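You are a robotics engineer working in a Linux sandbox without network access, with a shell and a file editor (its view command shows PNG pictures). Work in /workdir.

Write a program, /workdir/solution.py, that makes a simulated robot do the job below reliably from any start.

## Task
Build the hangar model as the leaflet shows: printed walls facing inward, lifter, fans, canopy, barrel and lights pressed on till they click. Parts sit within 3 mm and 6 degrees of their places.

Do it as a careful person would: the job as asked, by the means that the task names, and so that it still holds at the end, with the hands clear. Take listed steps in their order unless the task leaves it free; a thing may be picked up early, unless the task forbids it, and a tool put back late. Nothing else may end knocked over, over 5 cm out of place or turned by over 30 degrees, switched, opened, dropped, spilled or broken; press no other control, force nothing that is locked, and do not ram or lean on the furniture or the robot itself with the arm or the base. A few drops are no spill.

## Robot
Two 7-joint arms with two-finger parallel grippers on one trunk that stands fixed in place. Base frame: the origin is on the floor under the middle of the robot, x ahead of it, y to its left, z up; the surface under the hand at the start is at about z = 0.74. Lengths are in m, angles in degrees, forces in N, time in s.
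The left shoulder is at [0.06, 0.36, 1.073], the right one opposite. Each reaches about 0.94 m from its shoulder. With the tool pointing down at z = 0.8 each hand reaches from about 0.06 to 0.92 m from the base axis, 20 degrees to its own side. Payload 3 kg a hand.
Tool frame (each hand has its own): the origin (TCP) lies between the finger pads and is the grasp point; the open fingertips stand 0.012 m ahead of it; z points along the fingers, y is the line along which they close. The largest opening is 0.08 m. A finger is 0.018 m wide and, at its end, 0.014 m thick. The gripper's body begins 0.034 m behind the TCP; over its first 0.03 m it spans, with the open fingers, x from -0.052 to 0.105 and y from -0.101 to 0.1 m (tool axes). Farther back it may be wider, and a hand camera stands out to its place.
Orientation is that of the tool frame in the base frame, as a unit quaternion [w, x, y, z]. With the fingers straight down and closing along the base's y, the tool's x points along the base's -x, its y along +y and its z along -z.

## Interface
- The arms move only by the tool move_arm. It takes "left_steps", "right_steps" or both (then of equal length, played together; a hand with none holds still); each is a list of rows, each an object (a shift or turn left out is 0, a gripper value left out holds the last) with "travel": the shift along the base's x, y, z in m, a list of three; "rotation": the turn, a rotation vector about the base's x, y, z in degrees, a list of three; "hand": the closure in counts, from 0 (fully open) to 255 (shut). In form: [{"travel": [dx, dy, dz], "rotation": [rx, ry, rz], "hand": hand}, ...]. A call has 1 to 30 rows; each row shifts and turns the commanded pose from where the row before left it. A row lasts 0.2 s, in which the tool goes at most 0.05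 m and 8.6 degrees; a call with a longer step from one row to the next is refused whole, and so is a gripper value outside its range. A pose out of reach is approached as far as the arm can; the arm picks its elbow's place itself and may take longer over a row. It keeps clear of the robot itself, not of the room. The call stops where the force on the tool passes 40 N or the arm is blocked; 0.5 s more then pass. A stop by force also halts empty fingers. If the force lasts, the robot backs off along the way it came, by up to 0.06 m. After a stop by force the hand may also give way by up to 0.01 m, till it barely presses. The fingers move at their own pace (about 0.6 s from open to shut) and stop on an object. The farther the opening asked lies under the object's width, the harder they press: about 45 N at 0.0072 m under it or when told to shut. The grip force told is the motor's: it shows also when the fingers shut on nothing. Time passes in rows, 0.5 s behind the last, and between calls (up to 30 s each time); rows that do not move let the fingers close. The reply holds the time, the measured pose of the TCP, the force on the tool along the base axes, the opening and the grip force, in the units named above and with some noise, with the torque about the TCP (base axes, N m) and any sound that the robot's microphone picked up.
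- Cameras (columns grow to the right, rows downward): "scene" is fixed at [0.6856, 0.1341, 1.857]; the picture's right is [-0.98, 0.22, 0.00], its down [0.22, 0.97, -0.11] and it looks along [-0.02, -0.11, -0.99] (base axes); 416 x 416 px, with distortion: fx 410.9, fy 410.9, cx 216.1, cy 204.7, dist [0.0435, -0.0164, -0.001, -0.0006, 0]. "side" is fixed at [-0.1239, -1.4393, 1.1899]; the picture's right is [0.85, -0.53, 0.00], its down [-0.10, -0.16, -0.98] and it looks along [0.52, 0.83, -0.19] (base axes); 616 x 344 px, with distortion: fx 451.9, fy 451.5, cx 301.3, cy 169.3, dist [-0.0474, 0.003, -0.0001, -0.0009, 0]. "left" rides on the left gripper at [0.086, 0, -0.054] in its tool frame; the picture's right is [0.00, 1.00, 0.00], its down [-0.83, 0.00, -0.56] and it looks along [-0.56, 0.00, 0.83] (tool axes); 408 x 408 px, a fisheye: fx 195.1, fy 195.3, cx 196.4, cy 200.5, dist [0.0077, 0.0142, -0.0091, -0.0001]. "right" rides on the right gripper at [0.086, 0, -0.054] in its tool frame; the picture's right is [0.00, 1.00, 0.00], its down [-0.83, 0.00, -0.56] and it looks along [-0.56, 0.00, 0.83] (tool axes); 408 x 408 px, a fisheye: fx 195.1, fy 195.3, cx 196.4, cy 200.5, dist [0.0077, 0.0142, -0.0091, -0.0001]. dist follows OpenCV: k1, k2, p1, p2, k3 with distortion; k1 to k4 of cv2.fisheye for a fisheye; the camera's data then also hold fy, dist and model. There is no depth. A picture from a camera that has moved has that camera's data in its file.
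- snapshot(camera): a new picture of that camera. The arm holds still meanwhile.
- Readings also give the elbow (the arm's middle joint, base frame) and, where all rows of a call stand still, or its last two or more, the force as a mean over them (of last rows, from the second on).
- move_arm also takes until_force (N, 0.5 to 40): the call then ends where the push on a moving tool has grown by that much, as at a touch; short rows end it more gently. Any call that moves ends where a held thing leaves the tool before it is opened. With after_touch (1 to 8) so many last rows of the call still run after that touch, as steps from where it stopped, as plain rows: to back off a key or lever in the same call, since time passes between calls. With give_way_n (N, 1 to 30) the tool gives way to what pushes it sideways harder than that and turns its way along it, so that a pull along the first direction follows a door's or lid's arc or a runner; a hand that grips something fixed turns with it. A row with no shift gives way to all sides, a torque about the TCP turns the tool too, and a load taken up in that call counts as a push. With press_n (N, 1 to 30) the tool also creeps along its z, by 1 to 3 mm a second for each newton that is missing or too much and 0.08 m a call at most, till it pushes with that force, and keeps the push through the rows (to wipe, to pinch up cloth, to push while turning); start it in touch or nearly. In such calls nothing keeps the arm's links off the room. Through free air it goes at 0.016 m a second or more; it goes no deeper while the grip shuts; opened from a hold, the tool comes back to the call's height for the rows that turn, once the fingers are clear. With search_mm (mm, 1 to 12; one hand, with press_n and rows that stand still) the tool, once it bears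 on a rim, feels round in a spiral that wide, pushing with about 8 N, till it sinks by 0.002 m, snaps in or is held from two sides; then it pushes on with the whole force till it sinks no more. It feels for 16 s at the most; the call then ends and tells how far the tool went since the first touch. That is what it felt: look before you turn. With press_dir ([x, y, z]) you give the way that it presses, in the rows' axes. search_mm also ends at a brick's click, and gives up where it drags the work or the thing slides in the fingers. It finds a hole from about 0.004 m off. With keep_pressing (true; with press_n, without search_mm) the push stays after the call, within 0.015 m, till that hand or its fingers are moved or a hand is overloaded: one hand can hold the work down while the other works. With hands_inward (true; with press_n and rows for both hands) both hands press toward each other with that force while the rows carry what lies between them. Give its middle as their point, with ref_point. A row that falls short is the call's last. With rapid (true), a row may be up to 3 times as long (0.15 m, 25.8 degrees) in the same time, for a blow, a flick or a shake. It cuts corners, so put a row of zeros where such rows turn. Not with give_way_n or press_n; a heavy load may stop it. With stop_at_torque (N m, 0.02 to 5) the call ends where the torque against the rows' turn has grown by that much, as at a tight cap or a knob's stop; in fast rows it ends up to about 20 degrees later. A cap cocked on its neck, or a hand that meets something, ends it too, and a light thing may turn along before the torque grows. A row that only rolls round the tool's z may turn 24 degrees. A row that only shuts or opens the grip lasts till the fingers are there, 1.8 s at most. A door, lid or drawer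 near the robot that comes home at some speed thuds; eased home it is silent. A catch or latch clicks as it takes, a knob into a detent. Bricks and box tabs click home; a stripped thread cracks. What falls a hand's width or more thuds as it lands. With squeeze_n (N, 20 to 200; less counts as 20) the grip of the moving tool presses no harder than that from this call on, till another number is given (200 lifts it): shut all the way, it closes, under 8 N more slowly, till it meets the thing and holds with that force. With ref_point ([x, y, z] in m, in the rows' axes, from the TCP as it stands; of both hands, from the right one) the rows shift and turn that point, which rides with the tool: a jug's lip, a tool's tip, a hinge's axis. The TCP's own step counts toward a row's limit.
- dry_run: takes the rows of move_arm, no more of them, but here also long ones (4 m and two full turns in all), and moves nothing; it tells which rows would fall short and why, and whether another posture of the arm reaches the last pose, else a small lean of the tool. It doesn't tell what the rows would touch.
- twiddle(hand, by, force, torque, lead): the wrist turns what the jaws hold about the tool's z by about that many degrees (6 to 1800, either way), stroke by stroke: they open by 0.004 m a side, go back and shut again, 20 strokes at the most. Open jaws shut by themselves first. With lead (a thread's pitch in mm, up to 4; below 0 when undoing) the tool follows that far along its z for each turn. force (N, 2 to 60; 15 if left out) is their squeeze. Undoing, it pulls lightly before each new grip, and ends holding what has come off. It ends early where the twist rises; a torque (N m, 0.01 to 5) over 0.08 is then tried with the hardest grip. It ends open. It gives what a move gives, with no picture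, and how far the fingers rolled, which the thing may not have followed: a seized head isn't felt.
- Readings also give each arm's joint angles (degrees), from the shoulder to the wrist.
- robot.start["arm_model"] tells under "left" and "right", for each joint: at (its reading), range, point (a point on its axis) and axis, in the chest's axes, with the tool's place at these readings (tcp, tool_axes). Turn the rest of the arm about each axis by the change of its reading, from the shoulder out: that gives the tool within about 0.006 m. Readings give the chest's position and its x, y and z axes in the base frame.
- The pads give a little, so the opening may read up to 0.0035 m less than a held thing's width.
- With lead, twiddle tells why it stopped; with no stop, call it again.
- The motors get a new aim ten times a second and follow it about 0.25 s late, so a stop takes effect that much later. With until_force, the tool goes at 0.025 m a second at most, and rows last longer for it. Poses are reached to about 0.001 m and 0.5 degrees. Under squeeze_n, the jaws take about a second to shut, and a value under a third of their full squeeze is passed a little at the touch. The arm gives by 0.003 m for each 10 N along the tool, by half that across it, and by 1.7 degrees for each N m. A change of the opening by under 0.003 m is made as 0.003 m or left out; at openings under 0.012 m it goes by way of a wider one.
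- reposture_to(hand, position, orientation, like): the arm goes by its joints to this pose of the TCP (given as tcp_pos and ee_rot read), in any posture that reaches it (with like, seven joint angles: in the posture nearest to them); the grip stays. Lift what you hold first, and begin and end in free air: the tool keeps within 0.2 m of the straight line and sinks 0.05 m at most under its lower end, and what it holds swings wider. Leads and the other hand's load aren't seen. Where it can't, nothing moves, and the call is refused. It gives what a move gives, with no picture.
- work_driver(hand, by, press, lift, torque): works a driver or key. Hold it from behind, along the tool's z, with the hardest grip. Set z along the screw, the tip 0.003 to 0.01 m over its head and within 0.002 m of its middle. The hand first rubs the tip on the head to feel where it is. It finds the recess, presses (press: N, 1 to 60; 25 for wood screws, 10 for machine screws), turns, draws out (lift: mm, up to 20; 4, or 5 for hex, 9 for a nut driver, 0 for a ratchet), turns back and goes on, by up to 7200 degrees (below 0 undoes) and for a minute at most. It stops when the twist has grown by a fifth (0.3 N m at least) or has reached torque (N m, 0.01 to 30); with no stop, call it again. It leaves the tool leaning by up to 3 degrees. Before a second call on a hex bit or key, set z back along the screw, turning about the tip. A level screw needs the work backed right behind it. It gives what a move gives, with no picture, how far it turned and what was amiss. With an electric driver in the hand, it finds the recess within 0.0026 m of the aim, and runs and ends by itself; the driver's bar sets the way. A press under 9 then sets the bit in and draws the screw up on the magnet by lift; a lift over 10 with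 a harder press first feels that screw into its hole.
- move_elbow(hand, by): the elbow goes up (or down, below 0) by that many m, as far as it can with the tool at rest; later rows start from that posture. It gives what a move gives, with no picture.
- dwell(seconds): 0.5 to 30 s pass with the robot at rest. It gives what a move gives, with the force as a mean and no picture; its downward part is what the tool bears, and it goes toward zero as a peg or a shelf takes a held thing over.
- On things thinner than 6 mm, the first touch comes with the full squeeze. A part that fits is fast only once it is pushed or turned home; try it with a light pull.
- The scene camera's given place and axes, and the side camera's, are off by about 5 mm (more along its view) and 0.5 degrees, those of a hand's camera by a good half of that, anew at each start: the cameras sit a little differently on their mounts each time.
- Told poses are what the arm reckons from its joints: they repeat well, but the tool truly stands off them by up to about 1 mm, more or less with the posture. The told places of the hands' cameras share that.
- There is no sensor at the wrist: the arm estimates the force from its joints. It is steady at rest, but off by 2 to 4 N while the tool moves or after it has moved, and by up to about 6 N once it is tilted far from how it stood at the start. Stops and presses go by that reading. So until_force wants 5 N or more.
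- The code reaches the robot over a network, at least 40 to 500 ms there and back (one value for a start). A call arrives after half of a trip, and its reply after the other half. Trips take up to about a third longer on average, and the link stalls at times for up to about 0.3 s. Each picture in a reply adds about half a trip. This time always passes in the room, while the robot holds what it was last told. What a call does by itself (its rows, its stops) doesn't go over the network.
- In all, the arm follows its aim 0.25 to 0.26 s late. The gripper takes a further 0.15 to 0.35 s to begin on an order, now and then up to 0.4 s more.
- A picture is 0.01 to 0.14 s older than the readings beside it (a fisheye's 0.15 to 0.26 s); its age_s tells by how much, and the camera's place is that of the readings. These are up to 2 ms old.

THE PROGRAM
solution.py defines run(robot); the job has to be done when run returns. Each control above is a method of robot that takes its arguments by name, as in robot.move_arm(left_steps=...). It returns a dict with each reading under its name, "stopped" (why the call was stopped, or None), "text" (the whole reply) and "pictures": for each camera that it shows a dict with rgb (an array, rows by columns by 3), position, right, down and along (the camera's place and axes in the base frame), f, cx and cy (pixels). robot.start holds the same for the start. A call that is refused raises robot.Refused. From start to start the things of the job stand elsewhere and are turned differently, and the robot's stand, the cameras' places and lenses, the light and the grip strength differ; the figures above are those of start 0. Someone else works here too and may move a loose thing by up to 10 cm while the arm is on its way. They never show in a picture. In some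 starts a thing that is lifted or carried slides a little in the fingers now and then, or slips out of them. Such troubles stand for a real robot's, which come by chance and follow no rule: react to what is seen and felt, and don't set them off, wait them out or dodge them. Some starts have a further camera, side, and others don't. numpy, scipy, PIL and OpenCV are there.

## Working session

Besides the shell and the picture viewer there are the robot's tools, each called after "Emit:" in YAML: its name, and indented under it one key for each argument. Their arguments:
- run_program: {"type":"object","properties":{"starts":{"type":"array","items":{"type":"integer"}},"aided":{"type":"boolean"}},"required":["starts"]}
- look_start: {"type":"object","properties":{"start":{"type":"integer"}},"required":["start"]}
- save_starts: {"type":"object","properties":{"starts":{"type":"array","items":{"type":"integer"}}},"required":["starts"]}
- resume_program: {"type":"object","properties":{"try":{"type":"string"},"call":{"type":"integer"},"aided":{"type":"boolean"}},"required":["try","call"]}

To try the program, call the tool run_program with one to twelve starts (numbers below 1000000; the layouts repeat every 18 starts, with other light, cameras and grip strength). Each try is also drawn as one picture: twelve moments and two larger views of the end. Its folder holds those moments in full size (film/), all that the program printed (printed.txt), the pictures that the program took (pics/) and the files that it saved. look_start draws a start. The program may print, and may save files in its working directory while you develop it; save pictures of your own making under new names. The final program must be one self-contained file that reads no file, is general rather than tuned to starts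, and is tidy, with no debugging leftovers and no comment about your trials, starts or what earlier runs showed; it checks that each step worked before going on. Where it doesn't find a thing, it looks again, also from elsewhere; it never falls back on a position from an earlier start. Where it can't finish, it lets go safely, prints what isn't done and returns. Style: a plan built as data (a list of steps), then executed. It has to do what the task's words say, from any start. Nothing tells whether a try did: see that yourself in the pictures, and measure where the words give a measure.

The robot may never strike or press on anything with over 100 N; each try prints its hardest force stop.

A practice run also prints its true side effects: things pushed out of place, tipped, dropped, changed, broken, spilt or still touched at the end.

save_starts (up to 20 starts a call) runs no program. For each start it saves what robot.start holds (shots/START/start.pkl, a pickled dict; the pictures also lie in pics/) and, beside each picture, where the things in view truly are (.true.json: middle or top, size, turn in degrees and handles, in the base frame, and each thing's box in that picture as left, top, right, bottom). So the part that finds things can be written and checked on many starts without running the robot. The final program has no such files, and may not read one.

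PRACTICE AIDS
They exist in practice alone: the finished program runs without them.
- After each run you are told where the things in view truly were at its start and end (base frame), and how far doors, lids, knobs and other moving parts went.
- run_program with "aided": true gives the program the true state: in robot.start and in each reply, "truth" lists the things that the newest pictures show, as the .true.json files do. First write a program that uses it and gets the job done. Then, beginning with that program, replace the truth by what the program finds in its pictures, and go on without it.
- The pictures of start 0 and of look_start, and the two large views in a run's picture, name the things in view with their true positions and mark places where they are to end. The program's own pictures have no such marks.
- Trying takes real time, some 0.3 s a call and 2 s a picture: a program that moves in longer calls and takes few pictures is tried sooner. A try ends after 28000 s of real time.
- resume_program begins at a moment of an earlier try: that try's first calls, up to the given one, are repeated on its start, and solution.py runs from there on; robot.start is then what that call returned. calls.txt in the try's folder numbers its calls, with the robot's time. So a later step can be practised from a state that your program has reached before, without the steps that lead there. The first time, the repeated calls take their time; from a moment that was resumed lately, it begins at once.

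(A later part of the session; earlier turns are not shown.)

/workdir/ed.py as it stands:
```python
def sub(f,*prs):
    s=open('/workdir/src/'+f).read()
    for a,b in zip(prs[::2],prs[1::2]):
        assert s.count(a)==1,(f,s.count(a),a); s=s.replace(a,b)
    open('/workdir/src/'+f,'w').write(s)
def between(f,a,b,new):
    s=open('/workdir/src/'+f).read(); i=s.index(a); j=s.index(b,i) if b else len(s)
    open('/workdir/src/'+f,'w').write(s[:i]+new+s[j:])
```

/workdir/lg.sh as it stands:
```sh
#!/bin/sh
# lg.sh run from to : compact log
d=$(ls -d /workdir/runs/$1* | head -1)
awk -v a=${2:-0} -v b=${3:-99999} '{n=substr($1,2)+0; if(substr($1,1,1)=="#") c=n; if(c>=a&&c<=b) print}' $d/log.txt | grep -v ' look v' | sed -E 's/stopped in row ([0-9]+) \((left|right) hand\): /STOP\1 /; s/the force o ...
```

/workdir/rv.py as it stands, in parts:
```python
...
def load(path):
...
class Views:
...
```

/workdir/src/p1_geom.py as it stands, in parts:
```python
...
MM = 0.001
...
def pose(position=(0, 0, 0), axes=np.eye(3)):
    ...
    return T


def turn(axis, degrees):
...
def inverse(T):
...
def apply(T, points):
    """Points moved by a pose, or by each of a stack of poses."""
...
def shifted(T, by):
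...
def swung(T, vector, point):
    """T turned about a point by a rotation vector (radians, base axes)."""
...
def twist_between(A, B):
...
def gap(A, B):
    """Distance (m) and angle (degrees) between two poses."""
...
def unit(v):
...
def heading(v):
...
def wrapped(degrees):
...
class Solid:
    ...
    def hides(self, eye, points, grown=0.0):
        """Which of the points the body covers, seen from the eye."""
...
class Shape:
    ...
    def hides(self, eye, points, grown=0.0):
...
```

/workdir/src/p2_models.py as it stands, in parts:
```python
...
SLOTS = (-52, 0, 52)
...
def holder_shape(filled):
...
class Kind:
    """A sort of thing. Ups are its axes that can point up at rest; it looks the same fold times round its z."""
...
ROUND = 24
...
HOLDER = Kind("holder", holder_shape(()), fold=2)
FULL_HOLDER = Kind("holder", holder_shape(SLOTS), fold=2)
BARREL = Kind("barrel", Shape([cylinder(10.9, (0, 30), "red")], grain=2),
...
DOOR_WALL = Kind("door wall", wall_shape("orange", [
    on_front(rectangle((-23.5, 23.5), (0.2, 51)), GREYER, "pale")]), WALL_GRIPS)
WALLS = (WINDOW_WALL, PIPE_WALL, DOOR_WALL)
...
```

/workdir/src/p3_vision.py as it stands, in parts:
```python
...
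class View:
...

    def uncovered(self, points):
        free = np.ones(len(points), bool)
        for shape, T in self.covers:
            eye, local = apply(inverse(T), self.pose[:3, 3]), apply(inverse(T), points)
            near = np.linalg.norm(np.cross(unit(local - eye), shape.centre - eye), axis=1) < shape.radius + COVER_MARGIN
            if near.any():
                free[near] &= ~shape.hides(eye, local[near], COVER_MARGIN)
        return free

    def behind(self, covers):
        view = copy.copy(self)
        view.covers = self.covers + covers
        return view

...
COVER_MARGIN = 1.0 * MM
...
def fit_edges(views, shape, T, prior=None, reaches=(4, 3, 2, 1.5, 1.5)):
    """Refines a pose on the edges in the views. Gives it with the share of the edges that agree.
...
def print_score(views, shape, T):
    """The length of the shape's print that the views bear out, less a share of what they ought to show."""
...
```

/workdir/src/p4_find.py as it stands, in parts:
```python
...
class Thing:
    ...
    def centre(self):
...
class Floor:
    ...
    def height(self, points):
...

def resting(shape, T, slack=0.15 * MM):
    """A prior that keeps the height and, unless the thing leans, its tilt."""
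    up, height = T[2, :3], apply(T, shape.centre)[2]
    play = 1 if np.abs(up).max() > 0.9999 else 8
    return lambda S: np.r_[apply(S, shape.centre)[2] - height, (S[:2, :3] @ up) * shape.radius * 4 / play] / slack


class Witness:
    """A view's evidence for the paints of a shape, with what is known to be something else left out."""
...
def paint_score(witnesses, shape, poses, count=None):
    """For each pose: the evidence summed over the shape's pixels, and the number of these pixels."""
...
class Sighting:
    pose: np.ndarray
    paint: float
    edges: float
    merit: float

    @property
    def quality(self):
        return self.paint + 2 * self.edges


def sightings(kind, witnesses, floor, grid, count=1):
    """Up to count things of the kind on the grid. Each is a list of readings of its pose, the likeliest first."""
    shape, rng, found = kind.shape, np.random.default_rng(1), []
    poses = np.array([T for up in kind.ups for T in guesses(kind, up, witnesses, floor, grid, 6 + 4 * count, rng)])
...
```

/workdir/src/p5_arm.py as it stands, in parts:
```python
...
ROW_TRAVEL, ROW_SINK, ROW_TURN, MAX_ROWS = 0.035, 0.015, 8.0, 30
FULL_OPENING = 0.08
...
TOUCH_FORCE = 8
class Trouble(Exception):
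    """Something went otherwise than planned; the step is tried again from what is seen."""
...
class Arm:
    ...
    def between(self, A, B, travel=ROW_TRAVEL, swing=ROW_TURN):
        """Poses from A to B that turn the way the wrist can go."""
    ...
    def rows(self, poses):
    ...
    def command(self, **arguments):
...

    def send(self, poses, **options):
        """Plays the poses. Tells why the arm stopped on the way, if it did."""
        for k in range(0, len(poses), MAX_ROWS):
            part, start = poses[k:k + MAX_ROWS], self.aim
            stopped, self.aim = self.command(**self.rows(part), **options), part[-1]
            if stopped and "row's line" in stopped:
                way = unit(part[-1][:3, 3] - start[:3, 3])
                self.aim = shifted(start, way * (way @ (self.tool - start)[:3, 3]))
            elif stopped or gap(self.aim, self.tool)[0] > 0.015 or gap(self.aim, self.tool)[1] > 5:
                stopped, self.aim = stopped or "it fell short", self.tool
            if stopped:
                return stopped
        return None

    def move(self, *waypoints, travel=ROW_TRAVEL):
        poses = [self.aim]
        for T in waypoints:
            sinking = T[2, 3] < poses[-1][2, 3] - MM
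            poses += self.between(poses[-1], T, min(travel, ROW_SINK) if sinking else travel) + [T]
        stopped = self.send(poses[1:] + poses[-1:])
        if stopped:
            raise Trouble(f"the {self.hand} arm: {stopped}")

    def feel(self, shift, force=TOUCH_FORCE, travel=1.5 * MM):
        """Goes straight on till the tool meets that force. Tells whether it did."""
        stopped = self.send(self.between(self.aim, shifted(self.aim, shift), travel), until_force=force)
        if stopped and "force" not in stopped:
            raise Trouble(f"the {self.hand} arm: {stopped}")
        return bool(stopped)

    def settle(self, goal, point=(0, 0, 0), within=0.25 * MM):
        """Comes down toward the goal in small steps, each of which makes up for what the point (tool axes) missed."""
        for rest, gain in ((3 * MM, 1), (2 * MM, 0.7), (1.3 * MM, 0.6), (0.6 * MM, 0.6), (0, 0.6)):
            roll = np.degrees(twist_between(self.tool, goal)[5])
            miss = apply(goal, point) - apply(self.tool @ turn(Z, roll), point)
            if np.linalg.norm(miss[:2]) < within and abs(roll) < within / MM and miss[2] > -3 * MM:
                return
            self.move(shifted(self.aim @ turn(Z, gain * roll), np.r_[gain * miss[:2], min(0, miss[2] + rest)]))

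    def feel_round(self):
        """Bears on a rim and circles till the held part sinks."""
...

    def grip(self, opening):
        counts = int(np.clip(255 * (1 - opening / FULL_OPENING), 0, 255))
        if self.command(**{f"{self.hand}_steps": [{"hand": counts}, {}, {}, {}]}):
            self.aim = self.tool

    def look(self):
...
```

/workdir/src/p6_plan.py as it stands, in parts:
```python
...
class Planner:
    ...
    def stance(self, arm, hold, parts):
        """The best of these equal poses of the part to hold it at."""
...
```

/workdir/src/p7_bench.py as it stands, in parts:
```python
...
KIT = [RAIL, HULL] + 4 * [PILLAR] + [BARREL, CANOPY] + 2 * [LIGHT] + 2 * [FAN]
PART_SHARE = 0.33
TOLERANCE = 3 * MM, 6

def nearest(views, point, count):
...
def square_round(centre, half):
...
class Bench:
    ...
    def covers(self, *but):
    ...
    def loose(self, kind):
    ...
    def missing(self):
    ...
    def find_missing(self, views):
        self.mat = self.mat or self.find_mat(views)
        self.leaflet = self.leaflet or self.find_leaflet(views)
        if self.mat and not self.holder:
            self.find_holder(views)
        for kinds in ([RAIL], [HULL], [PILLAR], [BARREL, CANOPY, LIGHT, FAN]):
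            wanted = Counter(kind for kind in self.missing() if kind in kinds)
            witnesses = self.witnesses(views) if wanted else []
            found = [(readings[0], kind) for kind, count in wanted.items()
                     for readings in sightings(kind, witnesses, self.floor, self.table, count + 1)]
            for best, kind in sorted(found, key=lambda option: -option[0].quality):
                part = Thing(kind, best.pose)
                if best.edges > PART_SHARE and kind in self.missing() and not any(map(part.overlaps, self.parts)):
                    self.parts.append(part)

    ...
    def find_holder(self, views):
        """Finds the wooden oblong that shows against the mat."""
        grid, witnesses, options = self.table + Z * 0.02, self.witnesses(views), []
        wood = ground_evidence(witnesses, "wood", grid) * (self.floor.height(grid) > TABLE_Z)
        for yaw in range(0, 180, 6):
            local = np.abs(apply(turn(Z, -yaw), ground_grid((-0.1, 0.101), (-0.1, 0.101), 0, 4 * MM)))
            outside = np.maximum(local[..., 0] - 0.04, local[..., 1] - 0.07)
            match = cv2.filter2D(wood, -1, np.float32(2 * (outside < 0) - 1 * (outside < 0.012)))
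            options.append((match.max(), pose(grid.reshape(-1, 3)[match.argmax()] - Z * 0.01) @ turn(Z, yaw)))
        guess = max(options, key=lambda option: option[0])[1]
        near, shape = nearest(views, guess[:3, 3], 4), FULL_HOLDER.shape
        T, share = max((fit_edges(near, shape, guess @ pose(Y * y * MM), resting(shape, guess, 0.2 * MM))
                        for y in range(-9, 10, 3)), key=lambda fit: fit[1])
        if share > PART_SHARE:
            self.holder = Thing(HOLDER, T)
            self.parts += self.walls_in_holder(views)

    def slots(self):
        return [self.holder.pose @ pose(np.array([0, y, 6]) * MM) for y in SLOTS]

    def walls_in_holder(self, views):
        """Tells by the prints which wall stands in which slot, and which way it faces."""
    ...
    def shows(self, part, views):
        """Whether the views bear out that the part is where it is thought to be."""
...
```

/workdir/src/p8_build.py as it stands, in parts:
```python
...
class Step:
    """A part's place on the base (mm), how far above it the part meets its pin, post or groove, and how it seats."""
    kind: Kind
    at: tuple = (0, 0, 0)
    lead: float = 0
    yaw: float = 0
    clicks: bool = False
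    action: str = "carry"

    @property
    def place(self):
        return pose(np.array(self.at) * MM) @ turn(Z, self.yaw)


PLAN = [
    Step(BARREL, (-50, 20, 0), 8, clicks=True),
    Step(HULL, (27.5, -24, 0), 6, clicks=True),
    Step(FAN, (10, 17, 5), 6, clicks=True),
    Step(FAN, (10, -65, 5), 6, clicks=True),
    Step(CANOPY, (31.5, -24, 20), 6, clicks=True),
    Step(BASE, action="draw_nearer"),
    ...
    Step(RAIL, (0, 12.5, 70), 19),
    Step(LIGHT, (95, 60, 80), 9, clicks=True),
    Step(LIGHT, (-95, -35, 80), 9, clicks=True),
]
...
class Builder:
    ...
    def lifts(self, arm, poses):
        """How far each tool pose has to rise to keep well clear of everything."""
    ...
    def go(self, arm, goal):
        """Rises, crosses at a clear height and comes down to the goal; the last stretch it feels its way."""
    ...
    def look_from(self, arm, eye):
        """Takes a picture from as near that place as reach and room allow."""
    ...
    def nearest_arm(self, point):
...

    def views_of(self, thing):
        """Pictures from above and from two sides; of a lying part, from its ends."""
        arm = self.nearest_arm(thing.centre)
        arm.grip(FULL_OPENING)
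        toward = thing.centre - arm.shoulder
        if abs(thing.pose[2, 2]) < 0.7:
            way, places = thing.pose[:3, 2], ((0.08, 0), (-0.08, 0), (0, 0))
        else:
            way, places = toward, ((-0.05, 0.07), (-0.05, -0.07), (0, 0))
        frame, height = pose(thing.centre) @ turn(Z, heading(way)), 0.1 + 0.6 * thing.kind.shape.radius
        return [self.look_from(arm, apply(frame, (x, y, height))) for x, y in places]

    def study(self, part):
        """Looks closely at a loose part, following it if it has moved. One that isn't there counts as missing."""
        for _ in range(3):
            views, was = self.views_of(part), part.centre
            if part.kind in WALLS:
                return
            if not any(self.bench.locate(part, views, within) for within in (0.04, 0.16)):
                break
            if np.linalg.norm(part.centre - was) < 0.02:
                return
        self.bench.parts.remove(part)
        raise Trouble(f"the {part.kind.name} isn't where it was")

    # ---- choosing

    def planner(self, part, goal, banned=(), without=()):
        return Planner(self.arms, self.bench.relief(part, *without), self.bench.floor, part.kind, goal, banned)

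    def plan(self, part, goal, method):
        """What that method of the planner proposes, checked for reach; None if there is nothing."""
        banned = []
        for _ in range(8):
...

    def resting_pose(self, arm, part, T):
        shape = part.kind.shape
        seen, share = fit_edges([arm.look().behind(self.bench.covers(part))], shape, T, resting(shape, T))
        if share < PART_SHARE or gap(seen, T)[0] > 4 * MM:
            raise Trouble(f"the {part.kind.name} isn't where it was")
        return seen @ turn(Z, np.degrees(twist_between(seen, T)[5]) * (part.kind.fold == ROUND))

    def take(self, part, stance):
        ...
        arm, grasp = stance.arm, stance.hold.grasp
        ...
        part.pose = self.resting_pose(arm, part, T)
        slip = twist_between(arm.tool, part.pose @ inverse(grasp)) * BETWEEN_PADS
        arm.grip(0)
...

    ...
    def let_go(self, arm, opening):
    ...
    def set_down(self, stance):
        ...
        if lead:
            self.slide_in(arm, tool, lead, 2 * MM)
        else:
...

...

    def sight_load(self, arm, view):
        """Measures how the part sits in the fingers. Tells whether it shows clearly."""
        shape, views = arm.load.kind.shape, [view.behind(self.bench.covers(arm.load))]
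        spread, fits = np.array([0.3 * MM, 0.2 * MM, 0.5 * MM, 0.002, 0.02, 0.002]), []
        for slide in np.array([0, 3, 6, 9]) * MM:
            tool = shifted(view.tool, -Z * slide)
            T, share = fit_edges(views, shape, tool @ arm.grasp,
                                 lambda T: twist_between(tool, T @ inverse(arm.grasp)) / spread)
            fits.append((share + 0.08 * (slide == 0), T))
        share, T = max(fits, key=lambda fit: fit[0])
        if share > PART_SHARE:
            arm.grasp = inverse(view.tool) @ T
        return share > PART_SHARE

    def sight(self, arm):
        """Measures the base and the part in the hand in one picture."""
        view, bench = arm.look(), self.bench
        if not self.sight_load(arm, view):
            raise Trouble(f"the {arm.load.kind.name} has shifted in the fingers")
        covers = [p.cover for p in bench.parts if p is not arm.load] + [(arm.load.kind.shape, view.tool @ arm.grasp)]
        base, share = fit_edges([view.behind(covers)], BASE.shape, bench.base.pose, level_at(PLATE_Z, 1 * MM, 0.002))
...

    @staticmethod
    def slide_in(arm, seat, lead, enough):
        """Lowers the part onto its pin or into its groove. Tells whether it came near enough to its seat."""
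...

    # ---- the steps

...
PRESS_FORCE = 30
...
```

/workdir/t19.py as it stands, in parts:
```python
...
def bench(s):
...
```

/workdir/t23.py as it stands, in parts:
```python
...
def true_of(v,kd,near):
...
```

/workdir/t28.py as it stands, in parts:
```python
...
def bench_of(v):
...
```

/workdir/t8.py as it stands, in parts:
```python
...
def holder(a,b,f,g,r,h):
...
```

Emit:
run_program:
  starts: [4]
  aided: true

```text
start 4: the program ran to its end; ended at 267 s after 143 calls; force stops 0; side effects: none; picture: runs/014_start4/film.png
truly, at the start (base frame, m): grooved pillar middle [0.737, 0.311, 0.785], turned -24.0 degrees; grooved pillar middle [0.527, 0.303, 0.785], turned 144.0 degrees; grooved pillar middle [0.532, 0.081, 0.785], turned 76.0 degrees; grooved pillar middle [0.465, 0.214, 0.751], turned 116.0 degrees; door wall panel middle [0.646, 0.235, 0.79], turned -90.0 degrees; pipe wall panel middle [0.698, 0.235, 0.79], turned -90.0 degrees; window wall panel middle [0.75, 0.235, 0.79], turned -90.0 degrees; corner rail middle [0.736, -0.315, 0.755], turned -90.0 degrees; warning light middle [0.643, -0.492, 0.748], turned -178.0 degrees; warning light middle [0.583, -0.374, 0.76], turned -91.0 degrees; lifter hull middle [0.535, -0.252, 0.763], turned -132.0 degrees; cockpit canopy middle [0.627, -0.277, 0.757], turned -163.0 degrees; fuel barrel middle [0.703, -0.39, 0.765], turned -90.0 degrees; lift fan middle [0.569, -0.456, 0.75], turned -13.0 degrees; lift fan middle [0.633, -0.211, 0.756], turned 84.0 degrees; slotted wall holder middle [0.698, 0.235, 0.76], turned -90.0 degrees
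truly, at the end (base frame, m): grooved pillar middle [0.737, 0.311, 0.785], turned -24.0 degrees; grooved pillar middle [0.527, 0.303, 0.785], turned 144.0 degrees; grooved pillar middle [0.532, 0.081, 0.785], turned 76.0 degrees; grooved pillar middle [0.465, 0.214, 0.751], turned 116.0 degrees; door wall panel middle [0.646, 0.235, 0.79], turned -90.0 degrees; pipe wall panel middle [0.698, 0.235, 0.79], turned -90.0 degrees; window wall panel middle [0.75, 0.235, 0.79], turned -90.0 degrees; corner rail middle [0.736, -0.315, 0.755], turned -90.0 degrees; warning light middle [0.643, -0.492, 0.748], turned -178.0 degrees; warning light middle [0.583, -0.374, 0.76], turned -91.0 degrees; lifter hull middle [0.535, -0.252, 0.763], turned -132.0 degrees; cockpit canopy middle [0.627, -0.277, 0.757], turned -163.0 degrees; fuel barrel middle [0.703, -0.39, 0.765], turned -90.0 degrees; lift fan middle [0.569, -0.456, 0.75], turned -13.0 degrees; lift fan middle [0.633, -0.211, 0.756], turned 84.0 degrees; hangar base middle [0.663, -0.04, 0.802], turned -90.0 degrees
```

```bash
cd /workdir && cat runs/014*/out.txt
```

```text
A [0.  0.8] [0.1 0.9] [-0.1  0.9] [0. 1.] [-0.2  0.8] [-0.1  0.7]
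B [-0.1  0.4] [-0.1  0.4] [-0.1  0. ] [0.1 0. ] [0.1 0. ] [-0.2  0.1]
C [-0.4  0.6] [0.  0.1] [0.3 0.1] [-0.2 -0.2] [ 0.  -0.2] [-0.2 -0.3]
D [0.  0.3] [0.  0.3] [0.1 0.4] [0.2 0.3] [-0.5 -0.7] [-0.5 -0.6]
E [0.  0.6] [-0.2  0. ] [-0.1  0.1] [-0.1  0.2] [-0.1  0.3] [0.  0.3]

A [-0.1  1.3] [-0.1  1.3] [0.  1.5] [0.  1.5] [0.1 1.8] [-0.1  0.8]
B [-0.1  1.4] [-0.2  0.2] [0.5 0.3] [0.2 0.2] [-0.2 -0.5] [ 0.  -0.2]
C [-0.2  1.3] [0.2 0. ] [ 0.3 -0.1] [0.1 0.4] [ 0.1 -0.1] [-0.1  0.1]
D [0. 1.] [-0.2  0.5] [0.1 0.3] [ 0.  -0.1] [ 0.1 -0.2] [ 0.1 -0.1]
E [0.3 1.7] [ 0.  -0.2] [-0.3  0.1] [-0.2  0.1] [ 0.5 -0.2] [ 0.8 -0.2]

A [0.5 2.1] [0.6 2.2] [0.6 2.3] [0.5 2.2] [0.6 2.4] [0.6 2.7]
B [1.2 2.5] [0.1 0.1] [0.  0.2] [-0.1  0.3] [ 0.  -0.4] [-0.3 -0.7]
C [1.2 2.3] [0.2 0.3] [0.  0.3] [-0.1 -0.5] [-0.1 -0.2] [-0.1 -0.1]
D [1.1 1.9] [0.  0.9] [-0.1  0.1] [ 0.7 -0.2] [-0.6  0.1] [-0.4  0.2]
E [0.9 1.9] [0.1 0.6] [-0.1  0.5] [-0.2 -0.7] [0.8 0.7] [0.7 0.6]

A [1.8 3. ] [1.8 2.9] [1.5 2.5] [1.7 2.5] [1.8 2.5] [1.8 2.3]
B [1.2 2.3] [0.6 0.4] [-0.4  0.6] [0.9 0.4] [-0.6 -0.9] [-0.8 -0.5]
C [1.3 2.3] [0.1 0.6] [-0.1  0.8] [0.1 0.2] [ 0.3 -0.8] [ 0.1 -0.7]
D [1.3 2.9] [0.7 0.4] [-0.5  0.2] [0.5 0. ] [-0.3  0.2] [-0.4  0.3]
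E [1.4 2.1] [0.1 0.8] [-0.2  0. ] [ 0.2 -0.1] [0.1 0. ] [0.1 0.3]
```

```bash
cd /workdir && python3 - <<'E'
from ed import *
between('p5_arm.py','    def send(','    def grip(','''    def send(self, poses, **options):
        """Plays the poses. Tells why the arm stopped on the way, if it did."""
        for k in range(0, len(poses), MAX_ROWS):
            part, start = poses[k:k + MAX_ROWS], self.aim
            stopped, self.aim = self.command(**self.rows(part), **options), part[-1]
            distance, angle = gap(self.aim, self.tool)
            if stopped and "row's line" in stopped:
                way = unit(part[-1][:3, 3] - start[:3, 3])
                self.aim = shifted(start, way * (way @ (self.tool - start)[:3, 3]))
            elif stopped or distance > 0.015 or angle > 5:
                stopped, self.aim = stopped or "it fell short", self.tool
            if gap(self.aim, self.tool)[0] > 4 * MM:
                self.aim = pose(self.tool[:3, 3], self.aim[:3, :3])
            if stopped:
                return stopped
        return None

    def move(self, *waypoints, travel=ROW_TRAVEL, **options):
        poses = [self.aim]
        for T in waypoints:
            sinking = T[2, 3] < poses[-1][2, 3] - MM
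            poses += self.between(poses[-1], T, min(travel, ROW_SINK) if sinking else travel) + [T]
        stopped = self.send(poses[1:] + poses[-1:], **options)
        if stopped:
            raise Trouble(f"the {self.hand} arm: {stopped}")

    def ease(self, *waypoints):
        """A slow move close to things, which ends at a touch."""
        self.move(*waypoints, travel=3 * MM, until_force=TOUCH_FORCE + 3)

    def feel(self, shift, force=TOUCH_FORCE, travel=1.5 * MM):
        """Goes straight on till the tool meets that force. Tells whether it did."""
        stopped = self.send(self.between(self.aim, shifted(self.aim, shift), travel), until_force=force)
        if stopped and "force" not in stopped:
            raise Trouble(f"the {self.hand} arm: {stopped}")
        return bool(stopped)

    def settle(self, goal, point=(0, 0, 0), within=0.3 * MM):
        """Comes down onto the goal again and again, making up for what the point (tool axes) missed the last time."""
        for gain in (1, 0.9, 0.6, 0.6, 0.5, 0.5, 0.5):
            roll = np.degrees(twist_between(self.tool, goal)[5])
            miss = apply(goal, point) - apply(self.tool @ turn(Z, roll), point)
            if np.linalg.norm(miss[:2]) < within and abs(roll) < within / MM and miss[2] > -MM:
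                return
            aim = shifted(self.aim @ turn(Z, gain * roll), gain * miss)
            self.ease(shifted(aim, Z * 7 * MM), aim)
            within *= 1.08

    def feel_round(self):
        """Bears on a rim and circles till the held part sinks. Tells whether it seems to have."""
        stopped = self.send([self.aim] * 10, press_n=10, search_mm=2.5, press_dir=[0, 0, -1])
        self.aim = pose(self.tool[:3, 3], self.aim[:3, :3])
        return "sank" in str(stopped)

''')
sub('p8_build.py','''    clicks: bool = False
''','''    presses: tuple = ()
''','''    """A part's place on the base (mm), how far above it the part meets its pin, post or groove, and how it seats."""''',
'''    """A part's place on the base (mm), and how far above it the part meets its pin, post or groove.

    A part that has to click has presses: the points along its top where a fingertip may push it home."""''',
'(-50, 20, 0), 8, clicks=True','(-50, 20, 0), 8, presses=(0,)','(27.5, -24, 0), 6, clicks=True','(27.5, -24, 0), 6, presses=(-24, 4)',
'(10, 17, 5), 6, clicks=True','(10, 17, 5), 6, presses=(0,)','(10, -65, 5), 6, clicks=True','(10, -65, 5), 6, presses=(0,)',
'(31.5, -24, 20), 6, clicks=True','(31.5, -24, 20), 6, presses=(-3, 6)','(95, 60, 80), 9, clicks=True','(95, 60, 80), 9, presses=(0,)','(-95, -35, 80), 9, clicks=True','(-95, -35, 80), 9, presses=(0,)')
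between('p8_build.py','    def views_of(','    # ---- choosing','''    def views_of(self, thing):
        """Pictures from two sides and from above; one of them shows an end of a lying part."""
        arm = self.nearest_arm(thing.centre)
        arm.grip(FULL_OPENING)
        back, first = heading(arm.shoulder - thing.centre), 55
        if abs(thing.pose[2, 2]) < 0.7:
            first = wrapped(2 * (heading(thing.pose[:3, 2]) - back)) / 2
        above = thing.centre + Z * (0.1 + 0.6 * thing.kind.shape.radius)
        sides = [turn(Z, back + angle)[:3, 0] * 0.085 for angle in (first, first - np.copysign(110, first))]
        return [self.look_from(arm, above + side) for side in sides + [0]]

    def study(self, part):
        """Looks closely at a loose part, following it if it has moved. One that isn't there counts as missing."""
        for _ in range(3):
            views, was = self.views_of(part), part.centre
            if not self.bench.follow(part, views):
                break
            if np.linalg.norm(part.centre - was) < 0.02:
                return self.bench.review(views, part)
        self.bench.forget(part)
        raise Trouble(f"the {part.kind.name} isn't where it was")

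''')
between('p8_build.py','    def resting_pose(','        slip = twist_between','''    def resting_pose(self, part, T, views):
        """Measures the part under the hand. Two views also tell its height."""
        shape, views = part.kind.shape, [view.behind(self.bench.covers(part)) for view in views]
        seen, share = fit_edges(views, shape, T, resting(shape, T, 3 if len(views) > 1 else 1))
        if share < PART_SHARE or gap(seen, T)[0] > 4 * MM or not self.bench.shows(part, seen, views[-1:]):
            raise Trouble(f"the {part.kind.name} isn't where it was")
        return seen @ turn(Z, np.degrees(twist_between(seen, T)[5]) * (part.kind.fold == ROUND))

    def take(self, part, stance):
        """Shuts the fingers on the part. Gives its pose in the tool's axes."""
        arm, grasp = stance.arm, stance.hold.grasp
        hover = shifted(stance.tool, Z * 0.04)
        arm.grip(stance.opening)
        self.go(arm, shifted(hover, Z * self.lifts(arm, [hover])))
        above = arm.look()
        T = self.resting_pose(part, stance.part, [above])
        tool = T @ inverse(grasp)
        miss = (tool - arm.tool)[:3, 3]
        arm.ease(shifted(arm.aim, miss * (1, 1, 0)), shifted(arm.aim, miss + Z * 3 * MM))
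        arm.move(shifted(tool, (arm.aim - arm.tool)[:3, 3]), travel=2 * MM)
        part.pose = self.resting_pose(part, T, [above, arm.look()])
''')
between('p8_build.py','            self.slide_in(arm, tool, lead, 2 * MM)','        else:','            self.slide_in(arm, stance.part, lead)\n')
between('p8_build.py','    def sight_load(','    def sight(','''    def sight_load(self, arm, view):
        """Measures how the part sits in the fingers, where it may have slid or swung. Tells whether it shows."""
        shape, views = arm.load.kind.shape, [view.behind(self.bench.covers(arm.load))]

        def fitted(slide, swing, slack):
            tool = shifted(view.tool, -Z * slide * MM) @ turn(Y, swing)
            spread = np.array([0.3 * MM * slack, 0.2 * MM, 0.5 * MM * slack, 0.002, 0.02 * slack, 0.002])
            return fit_edges(views, shape, tool @ arm.grasp,
                             lambda T: twist_between(tool, T @ inverse(arm.grasp)) / spread)

        T, share = fitted(0, 0, 0.3)
        moved = max((fitted(slide, swing, 0.8) for slide in range(-6, 13, 3) for swing in (-16, -8, 0, 8, 16)),
                    key=lambda fit: fit[1])
        if moved[1] > share + 0.12:
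            T, share = moved
        if share > HELD_SHARE:
            arm.grasp = inverse(view.tool) @ T
        return share > HELD_SHARE

''')
between('p8_build.py','    @staticmethod\n    def slide_in(','    # ---- the steps','''    def slide_in(self, arm, seat, lead, tight=False):
        """Lowers the part onto its pin or into its groove, pressing it if it is tight. Tells whether it is in."""
        def short():
            return (arm.tool @ arm.grasp - seat)[2, 3]

        enough, arm.clicks = lead - 2.8 * MM if tight else 2.5 * MM, 0
        arm.settle(shifted(seat @ inverse(arm.grasp), Z * (lead + 2 * MM)), arm.grasp[:3, 3])
        for attempt in range(4):
            if attempt and not arm.feel_round() and short() > lead - 2 * MM:
                break
            arm.feel(-Z * (short() + 8 * MM), travel=max(1 * MM, short() / 24))
            if tight and (attempt or short() < lead - 1 * MM):
                arm.feel(-Z * 0.03, PRESS_FORCE, 1 * MM)
            self.sight_load(arm, arm.look())
            if short() < enough:
                return True
        return False

    def fit(self, step, stance):
        arm, part, lead, base = stance.arm, stance.arm.load, step.lead * MM, self.bench.base
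        place = inverse(base.pose) @ stance.part

        def over(height):
            return shifted(base.pose @ place @ inverse(arm.grasp), Z * (lead + height))

        self.go(arm, over(0.022))
        self.sight(arm)
        for _ in range(3):
            arm.ease(over(0.018), over(8 * MM))
            self.sight(arm)
            if self.slide_in(arm, base.pose @ place, lead, bool(step.presses)):
                break
            arm.move(shifted(arm.aim, Z * (over(0.015) - arm.aim)[2, 3]), travel=5 * MM)
            self.sight(arm)
        else:
            raise Trouble(f"the {part.kind.name} doesn't go home")
        self.let_go(arm, stance.opening)
        part.pose = base.pose @ place
        for x in 2 * step.presses:
            if not arm.clicks:
                self.press_home(arm, apply(part.pose, X * x * MM))
        part.built = self.bench.shows(part, part.pose, [arm.look()])
        part.built = part.built or self.bench.shows(part, part.pose, self.views_of(part))
        if not part.built:
            raise Trouble(f"the {part.kind.name} doesn't sit in its place")

    @staticmethod
    def press_home(arm, point):
        """Presses with the shut fingertips on what stands over the point."""
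        arm.grip(0)
        above = shifted(arm.aim, (point - apply(arm.tool, Z * 12 * MM)) * (1, 1, 0))
        arm.ease(above)
        arm.feel(-Z * 0.07, PRESS_FORCE + 5, 2.5 * MM)
        arm.move(above, travel=0.01)

''')
sub('p4_find.py','''def resting(shape, T, slack=0.15 * MM):
    """A prior that keeps the height and, unless the thing leans, its tilt."""''','''def resting(shape, T, slack=1):
    """A prior that keeps the height, within some slack, and unless the thing leans its tilt."""''',
'''    return lambda S: np.r_[apply(S, shape.centre)[2] - height, (S[:2, :3] @ up) * shape.radius * 4 / play] / slack''',
'''    spread = 0.15 * MM * np.r_[slack, [play / shape.radius / 4] * 2]
    return lambda S: np.r_[apply(S, shape.centre)[2] - height, S[:2, :3] @ up] / spread''')
sub('p7_bench.py','resting(shape, guess, 0.2 * MM)','resting(shape, guess)','PART_SHARE = 0.33\n','PART_SHARE, HELD_SHARE, PAINT_SHARE = 0.33, 0.2, 0.2\n',
'''        if self.mat and not self.holder:
            self.find_holder(views)
''','''        if self.mat and not self.holder:
            self.holder = self.find_holder(views)
            self.parts += self.walls_in_holder(views) if self.holder else []
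''','''        if share > PART_SHARE:
            self.holder = Thing(HOLDER, T)
            self.parts += self.walls_in_holder(views)
''','''        return Thing(HOLDER, T) if share > PART_SHARE else None
''')
E
sed -n '/def walls_in_holder/,$p' src/p7_bench.py | head -3; ./lg.sh 012 0 9999 | grep -E "wall" | cut -c1-150 | grep -v sight_load| head -24
```

```text
    def walls_in_holder(self, views):
        """Tells by the prints which wall stands in which slot, and which way it faces."""
        slots, choices = self.slots(), []
#476 STEP 9 window wall(-47.5, 60, 0) clock 964
#476 plan [window wall(750.5 184.6 755.6 y-90.2 t0.0)] (722.7 -41.2 764.9 y-90.1 t0.0)
#479 = [window wall(750.5 184.6 755.6 y-90.2 t0.0) T2.4 left(750.5 184.6 815.1 y89.8 t0.0) c0.8 op19 > left(722.6 -41.2 824.4 y89.9 t0.0) c1.5 op19 Tr
#479 study window wall(750.5 184.6 755.6 y-90.2 t0.0)
#486 plan [window wall(750.5 184.6 755.6 y-90.2 t0.0)] (722.7 -41.2 764.9 y-90.1 t0.0)
#488 = [window wall(750.5 184.6 755.6 y-90.2 t0.0) T2.4 left(750.5 184.6 815.1 y89.8 t0.0) c0.8 op19 > left(722.6 -41.2 824.4 y89.9 t0.0) c1.5 op19 Tr
#488 pick window wall(750.5 184.6 755.6 y-90.2 t0.0) left(750.5 184.6 815.1 y89.8 t0.0) c0.8 op19
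#493 fit pick window wall (750.5 184.9 755.6 y-90.0 t0.0) [-0.29 0.02 0.04 | -0.00 0.00 0.19] 0.72
#497 fit window wall(-47.5, 60, 0) left(722.6 -41.2 824.4 y89.9 t0.0) c1.5 op19
#500 fit sight window wall (721.8 -42.3 857.0 y-90.5 t0.1) [-0.16 0.15 0.65 | -0.02 0.23 -0.09] 0.74
#502 fit sight window wall (722.2 -42.9 841.1 y-90.5 t0.2) [-0.16 -0.07 0.14 | -0.07 0.02 0.00] 0.70
#510 STEP 10 pipe wall(-95, 12.5, 0) clock 1029
#510 plan [pipe wall(698.5 184.8 755.6 y-90.2 t0.0)] (675.9 6.1 765.2 y-0.3 t0.1)
#512 = [pipe wall(698.5 184.8 755.6 y-90.2 t0.0) T1.5 left(698.5 184.8 815.1 y89.8 t0.0) c0.8 op19 > left(675.9 6.2 824.7 y179.7 t0.1) c0.7 op19 True]
#512 study pipe wall(698.5 184.8 755.6 y-90.2 t0.0)
#519 plan [pipe wall(698.5 184.8 755.6 y-90.2 t0.0)] (675.9 6.1 765.2 y-0.3 t0.1)
#521 = [pipe wall(698.5 184.8 755.6 y-90.2 t0.0) T1.5 left(698.5 184.8 815.1 y89.8 t0.0) c0.8 op19 > left(675.9 6.2 824.7 y179.7 t0.1) c0.7 op19 True]
#521 pick pipe wall(698.5 184.8 755.6 y-90.2 t0.0) left(698.5 184.8 815.1 y89.8 t0.0) c0.8 op19
#526 fit pick pipe wall (698.6 184.8 755.6 y-90.2 t0.0) [0.02 0.09 0.04 | -0.01 0.00 -0.03] 0.77
#530 fit pipe wall(-95, 12.5, 0) left(675.9 6.2 824.7 y179.7 t0.1) c0.7 op19
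#533 fit sight pipe wall (675.9 4.7 856.7 y-0.9 t0.5) [-0.05 0.03 0.12 | -0.07 -0.03 -0.02] 0.77
#535 fit sight pipe wall (676.1 5.1 841.7 y-0.5 t0.2) [-0.14 0.08 0.10 | 0.09 -0.00 0.02] 0.80
#540 STEP 11 door wall(47.5, 60, 0) clock 1085
#540 plan [door wall(646.5 184.9 755.6 y-90.2 t0.0)] (723.5 -136.3 765.7 y-90.2 t0.1)
```

```bash
cd /workdir && python3 - <<'E'
from ed import *
between('p7_bench.py','        near, shape = nearest(views, guess','        return Thing(HOLDER, T)','''        near = nearest(views, guess[:3, 3], 4)
        T, share = max((fit_edges(near, shape, guess @ pose(Y * y * MM), resting(shape, guess))
                        for shape in (FULL_HOLDER, HOLDER.shape) for y in range(-9, 10, 3)), key=lambda fit: fit[1])
''')
sub('p2_models.py','FULL_HOLDER = Kind("holder", holder_shape(SLOTS), fold=2)','FULL_HOLDER = holder_shape(SLOTS)')
between('p7_bench.py','    def slots(self)',None,'''    def walls_in_holder(self, views):
        """Tells by the prints which wall stands in which slot, and which way it faces."""
        slots, choices = [self.holder.pose @ pose(np.array([0, y, 6]) * MM) for y in SLOTS], []
        kinds = [kind for kind in self.missing() if kind in WALLS]
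        for slot in slots:
            others = [(DOOR_WALL.shape, T) for T in slots if T is not slot] + [self.holder.cover]
            near, ways = [view.behind(others) for view in views], slot @ HOLDER.symmetries
            scores = {kind: np.array([print_score(near, kind.shape, T) for T in ways]) for kind in kinds}
            choices.append({kind: (score.max(), ways[score.argmax()]) for kind, score in scores.items()})
        best = max(itertools.permutations(choices), key=lambda order: sum(c[k][0] for c, k in zip(order, kinds)))
        return [Thing(kind, choice[kind][1]) for choice, kind in zip(best, kinds) if choice[kind][0] > 0]

    def follow(self, part, views):
        """Finds a part anew near where it was. Tells whether it did."""
        if part.kind in WALLS:
            return self.shows(part, part.pose, views)
        witnesses = self.witnesses(views, part)
        for within in (0.04, 0.16):
            found = sightings(part.kind, witnesses, self.floor, square_round(part.centre, within))
            if found and found[0][0].sound:
                part.pose = found[0][0].pose
                return True
        return False

    def review(self, views, but):
        """Follows the other loose parts that ought to show in the views and don't."""
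        for part in self.parts:
            near = [view for view in nearest(views, part.centre, 3)
                    if np.linalg.norm(view.pose[:3, 3] - part.centre) < 0.25
                    and view.behind(self.covers(part)).uncovered(part.centre[None])[0]]
            if part is not but and not part.built and len(near) > 1 and not self.shows(part, part.pose, near):
                self.follow(part, views)

    def forget(self, part):
        """Drops a part from the record, so that it is searched for; with a wall, the holder and all in it."""
        lost = [part]
        if part.kind in WALLS:
            self.holder, lost = None, [wall for kind in WALLS for wall in self.loose(kind)]
        self.parts = [other for other in self.parts if other not in lost]

    def sighting(self, part, T, views):
        shape, spread = part.kind.shape, np.repeat([0.2 * MM, 0.003], 3)
        witnesses = self.witnesses(views, part)
        seen, share = fit_edges([w.view for w in witnesses], shape, T, lambda S: twist_between(T, S) / spread)
        score, area = paint_score(witnesses, shape, seen[None])[:, 0]
        return Sighting(seen, score / (area + 1), share)

    def shows(self, part, T, views):
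        """Whether the views bear out that the part has this pose."""
        seen = self.sighting(part, T, views)
        return seen.sound and np.less(gap(seen.pose, T), TOLERANCE).all()
''')
sub('p7_bench.py','if best.edges > PART_SHARE and kind','if best.sound and kind','PART_SHARE, HELD_SHARE, PAINT_SHARE = 0.33, 0.2, 0.2','PART_SHARE, HELD_SHARE = 0.33, 0.2')
sub('p4_find.py','    merit: float\n','    merit: float = 0.0\n','''        return self.paint + 2 * self.edges
''','''        return self.paint + 2 * self.edges

    @property
    def sound(self):
        return self.quality > 0.9 and self.edges > 0.25
''')
E
cat > t29.py <<'E'
exec(open('t28.py').read().split("if __name__=='__main__':\n for")[0])
res={}
for pat in sys.argv[1:]:
  for d in sorted(glob.glob('runs/'+pat)):
    if not os.path.exists(d+'/views.pkl'): continue
    V=Views(os.path.basename(d))
    for k in range(len(V)):
        tag=V.raw[k]['tag']
        if tag not in ('fit','resting_pose','pick'): continue
        v=V[k]; b=bench_of(v)
        if v.held: continue
        p=min(b.parts,key=lambda p:p.kind.shape.distance(apply(inverse(p.pose),v.tool[:3,3]-np.outer(np.arange(0,.07,.005),Z))).min())
        t=true_of(v,p.kind,p.centre)
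        if not t: continue
        ok=np.linalg.norm(t['centre']-p.centre)<.004
        s=b.sighting(p,p.pose,[v]); res.setdefault((p.kind.name,tag[:3] if ok else 'NEG'),[]).append((s.paint,s.edges,s.quality))
        for dx in (X,-X,Y,-Y):
            s=b.sighting(p,shifted(p.pose,dx*0.035),[v]); res.setdefault((p.kind.name,'neg'),[]).append((s.paint,s.edges,s.quality))
for k,a in sorted(res.items()): print(k,len(a),np.min(a,0).round(2),np.max(a,0).round(2))
E
python3 t29.py '011*' '012*' '013*'
```

```text
('barrel', 'NEG') 1 [-0.8  0.1 -0.6] [-0.8  0.1 -0.6]
('barrel', 'fit') 6 [0.62 0.6  1.87] [0.9  0.9  2.68]
('barrel', 'neg') 200 [-0.96  0.   -0.89] [0.69 0.25 1.09]
('barrel', 'res') 43 [0.19 0.59 1.42] [0.87 0.86 2.59]
('canopy', 'NEG') 1 [-0.95  0.12 -0.7 ] [-0.95  0.12 -0.7 ]
('canopy', 'fit') 2 [0.   0.75 1.51] [0.   0.83 1.66]
('canopy', 'neg') 64 [-0.97  0.03 -0.87] [-0.07  0.32  0.43]
('canopy', 'pic') 1 [0.84 0.79 2.42] [0.84 0.79 2.42]
('canopy', 'res') 12 [0.23 0.73 1.8 ] [0.88 0.92 2.66]
('door wall', 'neg') 8 [-0.95  0.1  -0.63] [0.15 0.63 1.42]
('door wall', 'pic') 2 [0.09 0.79 1.67] [0.26 0.9  2.05]
('fan', 'fit') 9 [0.   0.34 0.79] [0.26 0.61 1.22]
('fan', 'neg') 172 [-0.97  0.   -0.92] [0.22 0.3  0.64]
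('fan', 'res') 34 [0.16 0.43 1.07] [0.8  0.72 2.01]
('lifter', 'NEG') 9 [0.12 0.19 0.5 ] [0.57 0.29 1.13]
('lifter', 'fit') 7 [0.37 0.26 1.01] [0.79 0.77 1.99]
('lifter', 'neg') 168 [-0.61  0.05 -0.47] [0.05 0.21 0.4 ]
('lifter', 'pic') 1 [0.51 0.49 1.48] [0.51 0.49 1.48]
('lifter', 'res') 25 [0.22 0.26 0.75] [0.79 0.71 2.12]
('light', 'neg') 16 [-0.96  0.   -0.78] [0.   0.24 0.48]
('light', 'pic') 4 [0.   0.58 1.16] [0.68 0.69 2.06]
('pillar', 'neg') 36 [-0.95  0.06 -0.81] [0.04 0.34 0.4 ]
('pillar', 'pic') 9 [0.53 0.67 1.88] [0.9  0.85 2.47]
('pipe wall', 'neg') 8 [-0.35  0.17 -0.02] [0.13 0.68 1.23]
('pipe wall', 'pic') 2 [0.12 0.8  1.72] [0.26 0.9  2.05]
('rail', 'neg') 12 [-0.86  0.21 -0.44] [0.75 0.63 1.87]
('rail', 'pic') 3 [0.81 0.85 2.58] [0.92 0.9  2.72]
('window wall', 'neg') 16 [-0.95  0.1  -0.63] [-0.04  0.67  1.31]
('window wall', 'pic') 4 [0.03 0.79 1.69] [0.21 0.86 1.9 ]
```

```bash
cd /workdir && python3 - <<'E'
from ed import *
sub('p7_bench.py','''        witnesses = self.witnesses(views, part)
        seen, share = fit_edges([w.view for w in witnesses], shape, T, lambda S: twist_between(T, S) / spread)
''','''        covers, skin = self.covers(part), apply(T, shape.skin[::4])
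        seen, share = fit_edges([view.behind(covers) for view in views], shape, T,
                                lambda S: twist_between(T, S) / spread)
        witnesses = [Witness(view, [cover for cover in covers if view.hidden(skin, *cover).mean() > 0.1])
                     for view in views]
''')
between('p3_vision.py','    def uncovered(','    def behind(','''    def hidden(self, points, shape, T, margin=0.0):
        eye, local = apply(inverse(T), self.pose[:3, 3]), apply(inverse(T), points)
        near = np.linalg.norm(np.cross(unit(local - eye), shape.centre - eye), axis=1) < shape.radius + margin
        if near.any():
            near[near] = shape.hides(eye, local[near], margin)
        return near

    def uncovered(self, points):
        return ~np.any([self.hidden(points, *cover, COVER_MARGIN) for cover in self.covers], 0)

''')
sub('p4_find.py','self.quality > 0.9','self.quality > 0.85')
E
python3 t29.py '011*' '012*' '013*' | grep -E "fan|canopy|lifter"; ./lg.sh 013_start17 107 118 | cut -c1-130
```

```text
('canopy', 'NEG') 1 [-0.95  0.12 -0.7 ] [-0.95  0.12 -0.7 ]
('canopy', 'fit') 2 [0.   0.75 1.51] [0.   0.83 1.66]
('canopy', 'neg') 64 [-0.97  0.03 -0.87] [-0.08  0.32  0.2 ]
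('canopy', 'pic') 1 [0.84 0.79 2.42] [0.84 0.79 2.42]
('canopy', 'res') 12 [0.23 0.73 1.8 ] [0.88 0.92 2.66]
('fan', 'fit') 9 [0.   0.34 0.79] [0.6  0.61 1.75]
('fan', 'neg') 172 [-0.97  0.   -0.92] [0.22 0.3  0.64]
('fan', 'res') 34 [0.16 0.43 1.07] [0.8  0.72 2.01]
('lifter', 'NEG') 9 [0.12 0.19 0.5 ] [0.57 0.29 1.13]
('lifter', 'fit') 7 [0.32 0.26 1.01] [0.79 0.77 1.99]
('lifter', 'neg') 168 [-0.61  0.05 -0.47] [0.05 0.21 0.4 ]
('lifter', 'pic') 1 [0.5  0.49 1.47] [0.5  0.49 1.47]
('lifter', 'res') 25 [0.22 0.26 0.75] [0.79 0.71 2.11]
#107 . r 4 [0. 0. 0.] hand=102 -> [ 662.5 -173.3 842.4] F [-0.2, -0.4, -0.9] op48.1 
#108 . r 18 [-87.33 -35.96 -32.35] -> [ 575.9 -208.8 810. ] F [0.6, -1.1, 0.0] op48.1 
#109 fit resting_pose lifter (577.3 -200.9 750.2 y-89.9 t0.0) [-0.58 -0.12 0.16 | -0.00 0.02 -0.05] 0.73
#110 . r 8 [ -0.12 0.57 -36.84] uf=10 -> [ 575.9 -208.2 772.8] F [0.4, -0.2, -0.3] op48.1 
#111 . r 4 [ 1.45 -1.69 -2.15] -> [ 577.5 -210. 771. ] F [0.2, 0.6, -0.3] op48.1 
#112 fit resting_pose lifter (577.7 -201.3 750.2 y-89.7 t0.0) [0.37 0.38 0.07 | -0.00 0.02 0.19] 0.60
#113 . r 4 [0. 0. 0.] hand=255 -> [ 577.5 -210. 771. ] F [-0.1, 0.4, -0.3] op31.3 
#114 . r 6 [ 0. 0. 25.] -> [ 577.4 -210.3 795.5] F [-0.8, -0.4, -1.9] op31.3 
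#114 fit lifter(27, -24, 0) right(638.4 -25.1 786.6 y-89.8 t0.1) c1.1 op48
#115 . r 13 [ 59.58 186.73 38.55] -> [636.6 -23. 834.3] F [-0.6, 0.0, 0.2] op31.3 
#116 . r 4 [ 0. 0. -19.16] uf=12 -> [636.6 -23.1 815.6] F [0.0, -0.1, 1.0] op31.3 
#117 fit sight_load lifter (636.6 -14.9 793.4 y-89.9 t2.7) [0.55 -0.02 -1.41 | -0.03 -2.72 0.01] 0.62
#117 fit sight_load lifter (636.6 -14.2 792.3 y-89.9 t1.1) [-0.19 0.02 0.51 | -0.05 1.03 0.01] 0.49
#117 fit sight_load lifter (636.5 -13.9 788.6 y-89.9 t2.9) [-0.43 -0.12 -0.25 | -0.02 2.89 0.01] 0.31
#117 fit sight_load lifter (636.5 -14.1 786.6 y-89.9 t0.0) [-0.25 -0.05 0.75 | -0.00 -0.00 -0.01] 0.25
#117 fit sight base (662.3 11.5 766.0 y-89.9 t0.1) [-0.59 0.03 -0.05 | 0.06 0.15 -0.05] 0.74
#118 . r 5 [ -0.02 0.06 -14.17] -> [637.1 -23.3 801.2] F [0.8, -0.6, -1.0] op31.3 
```

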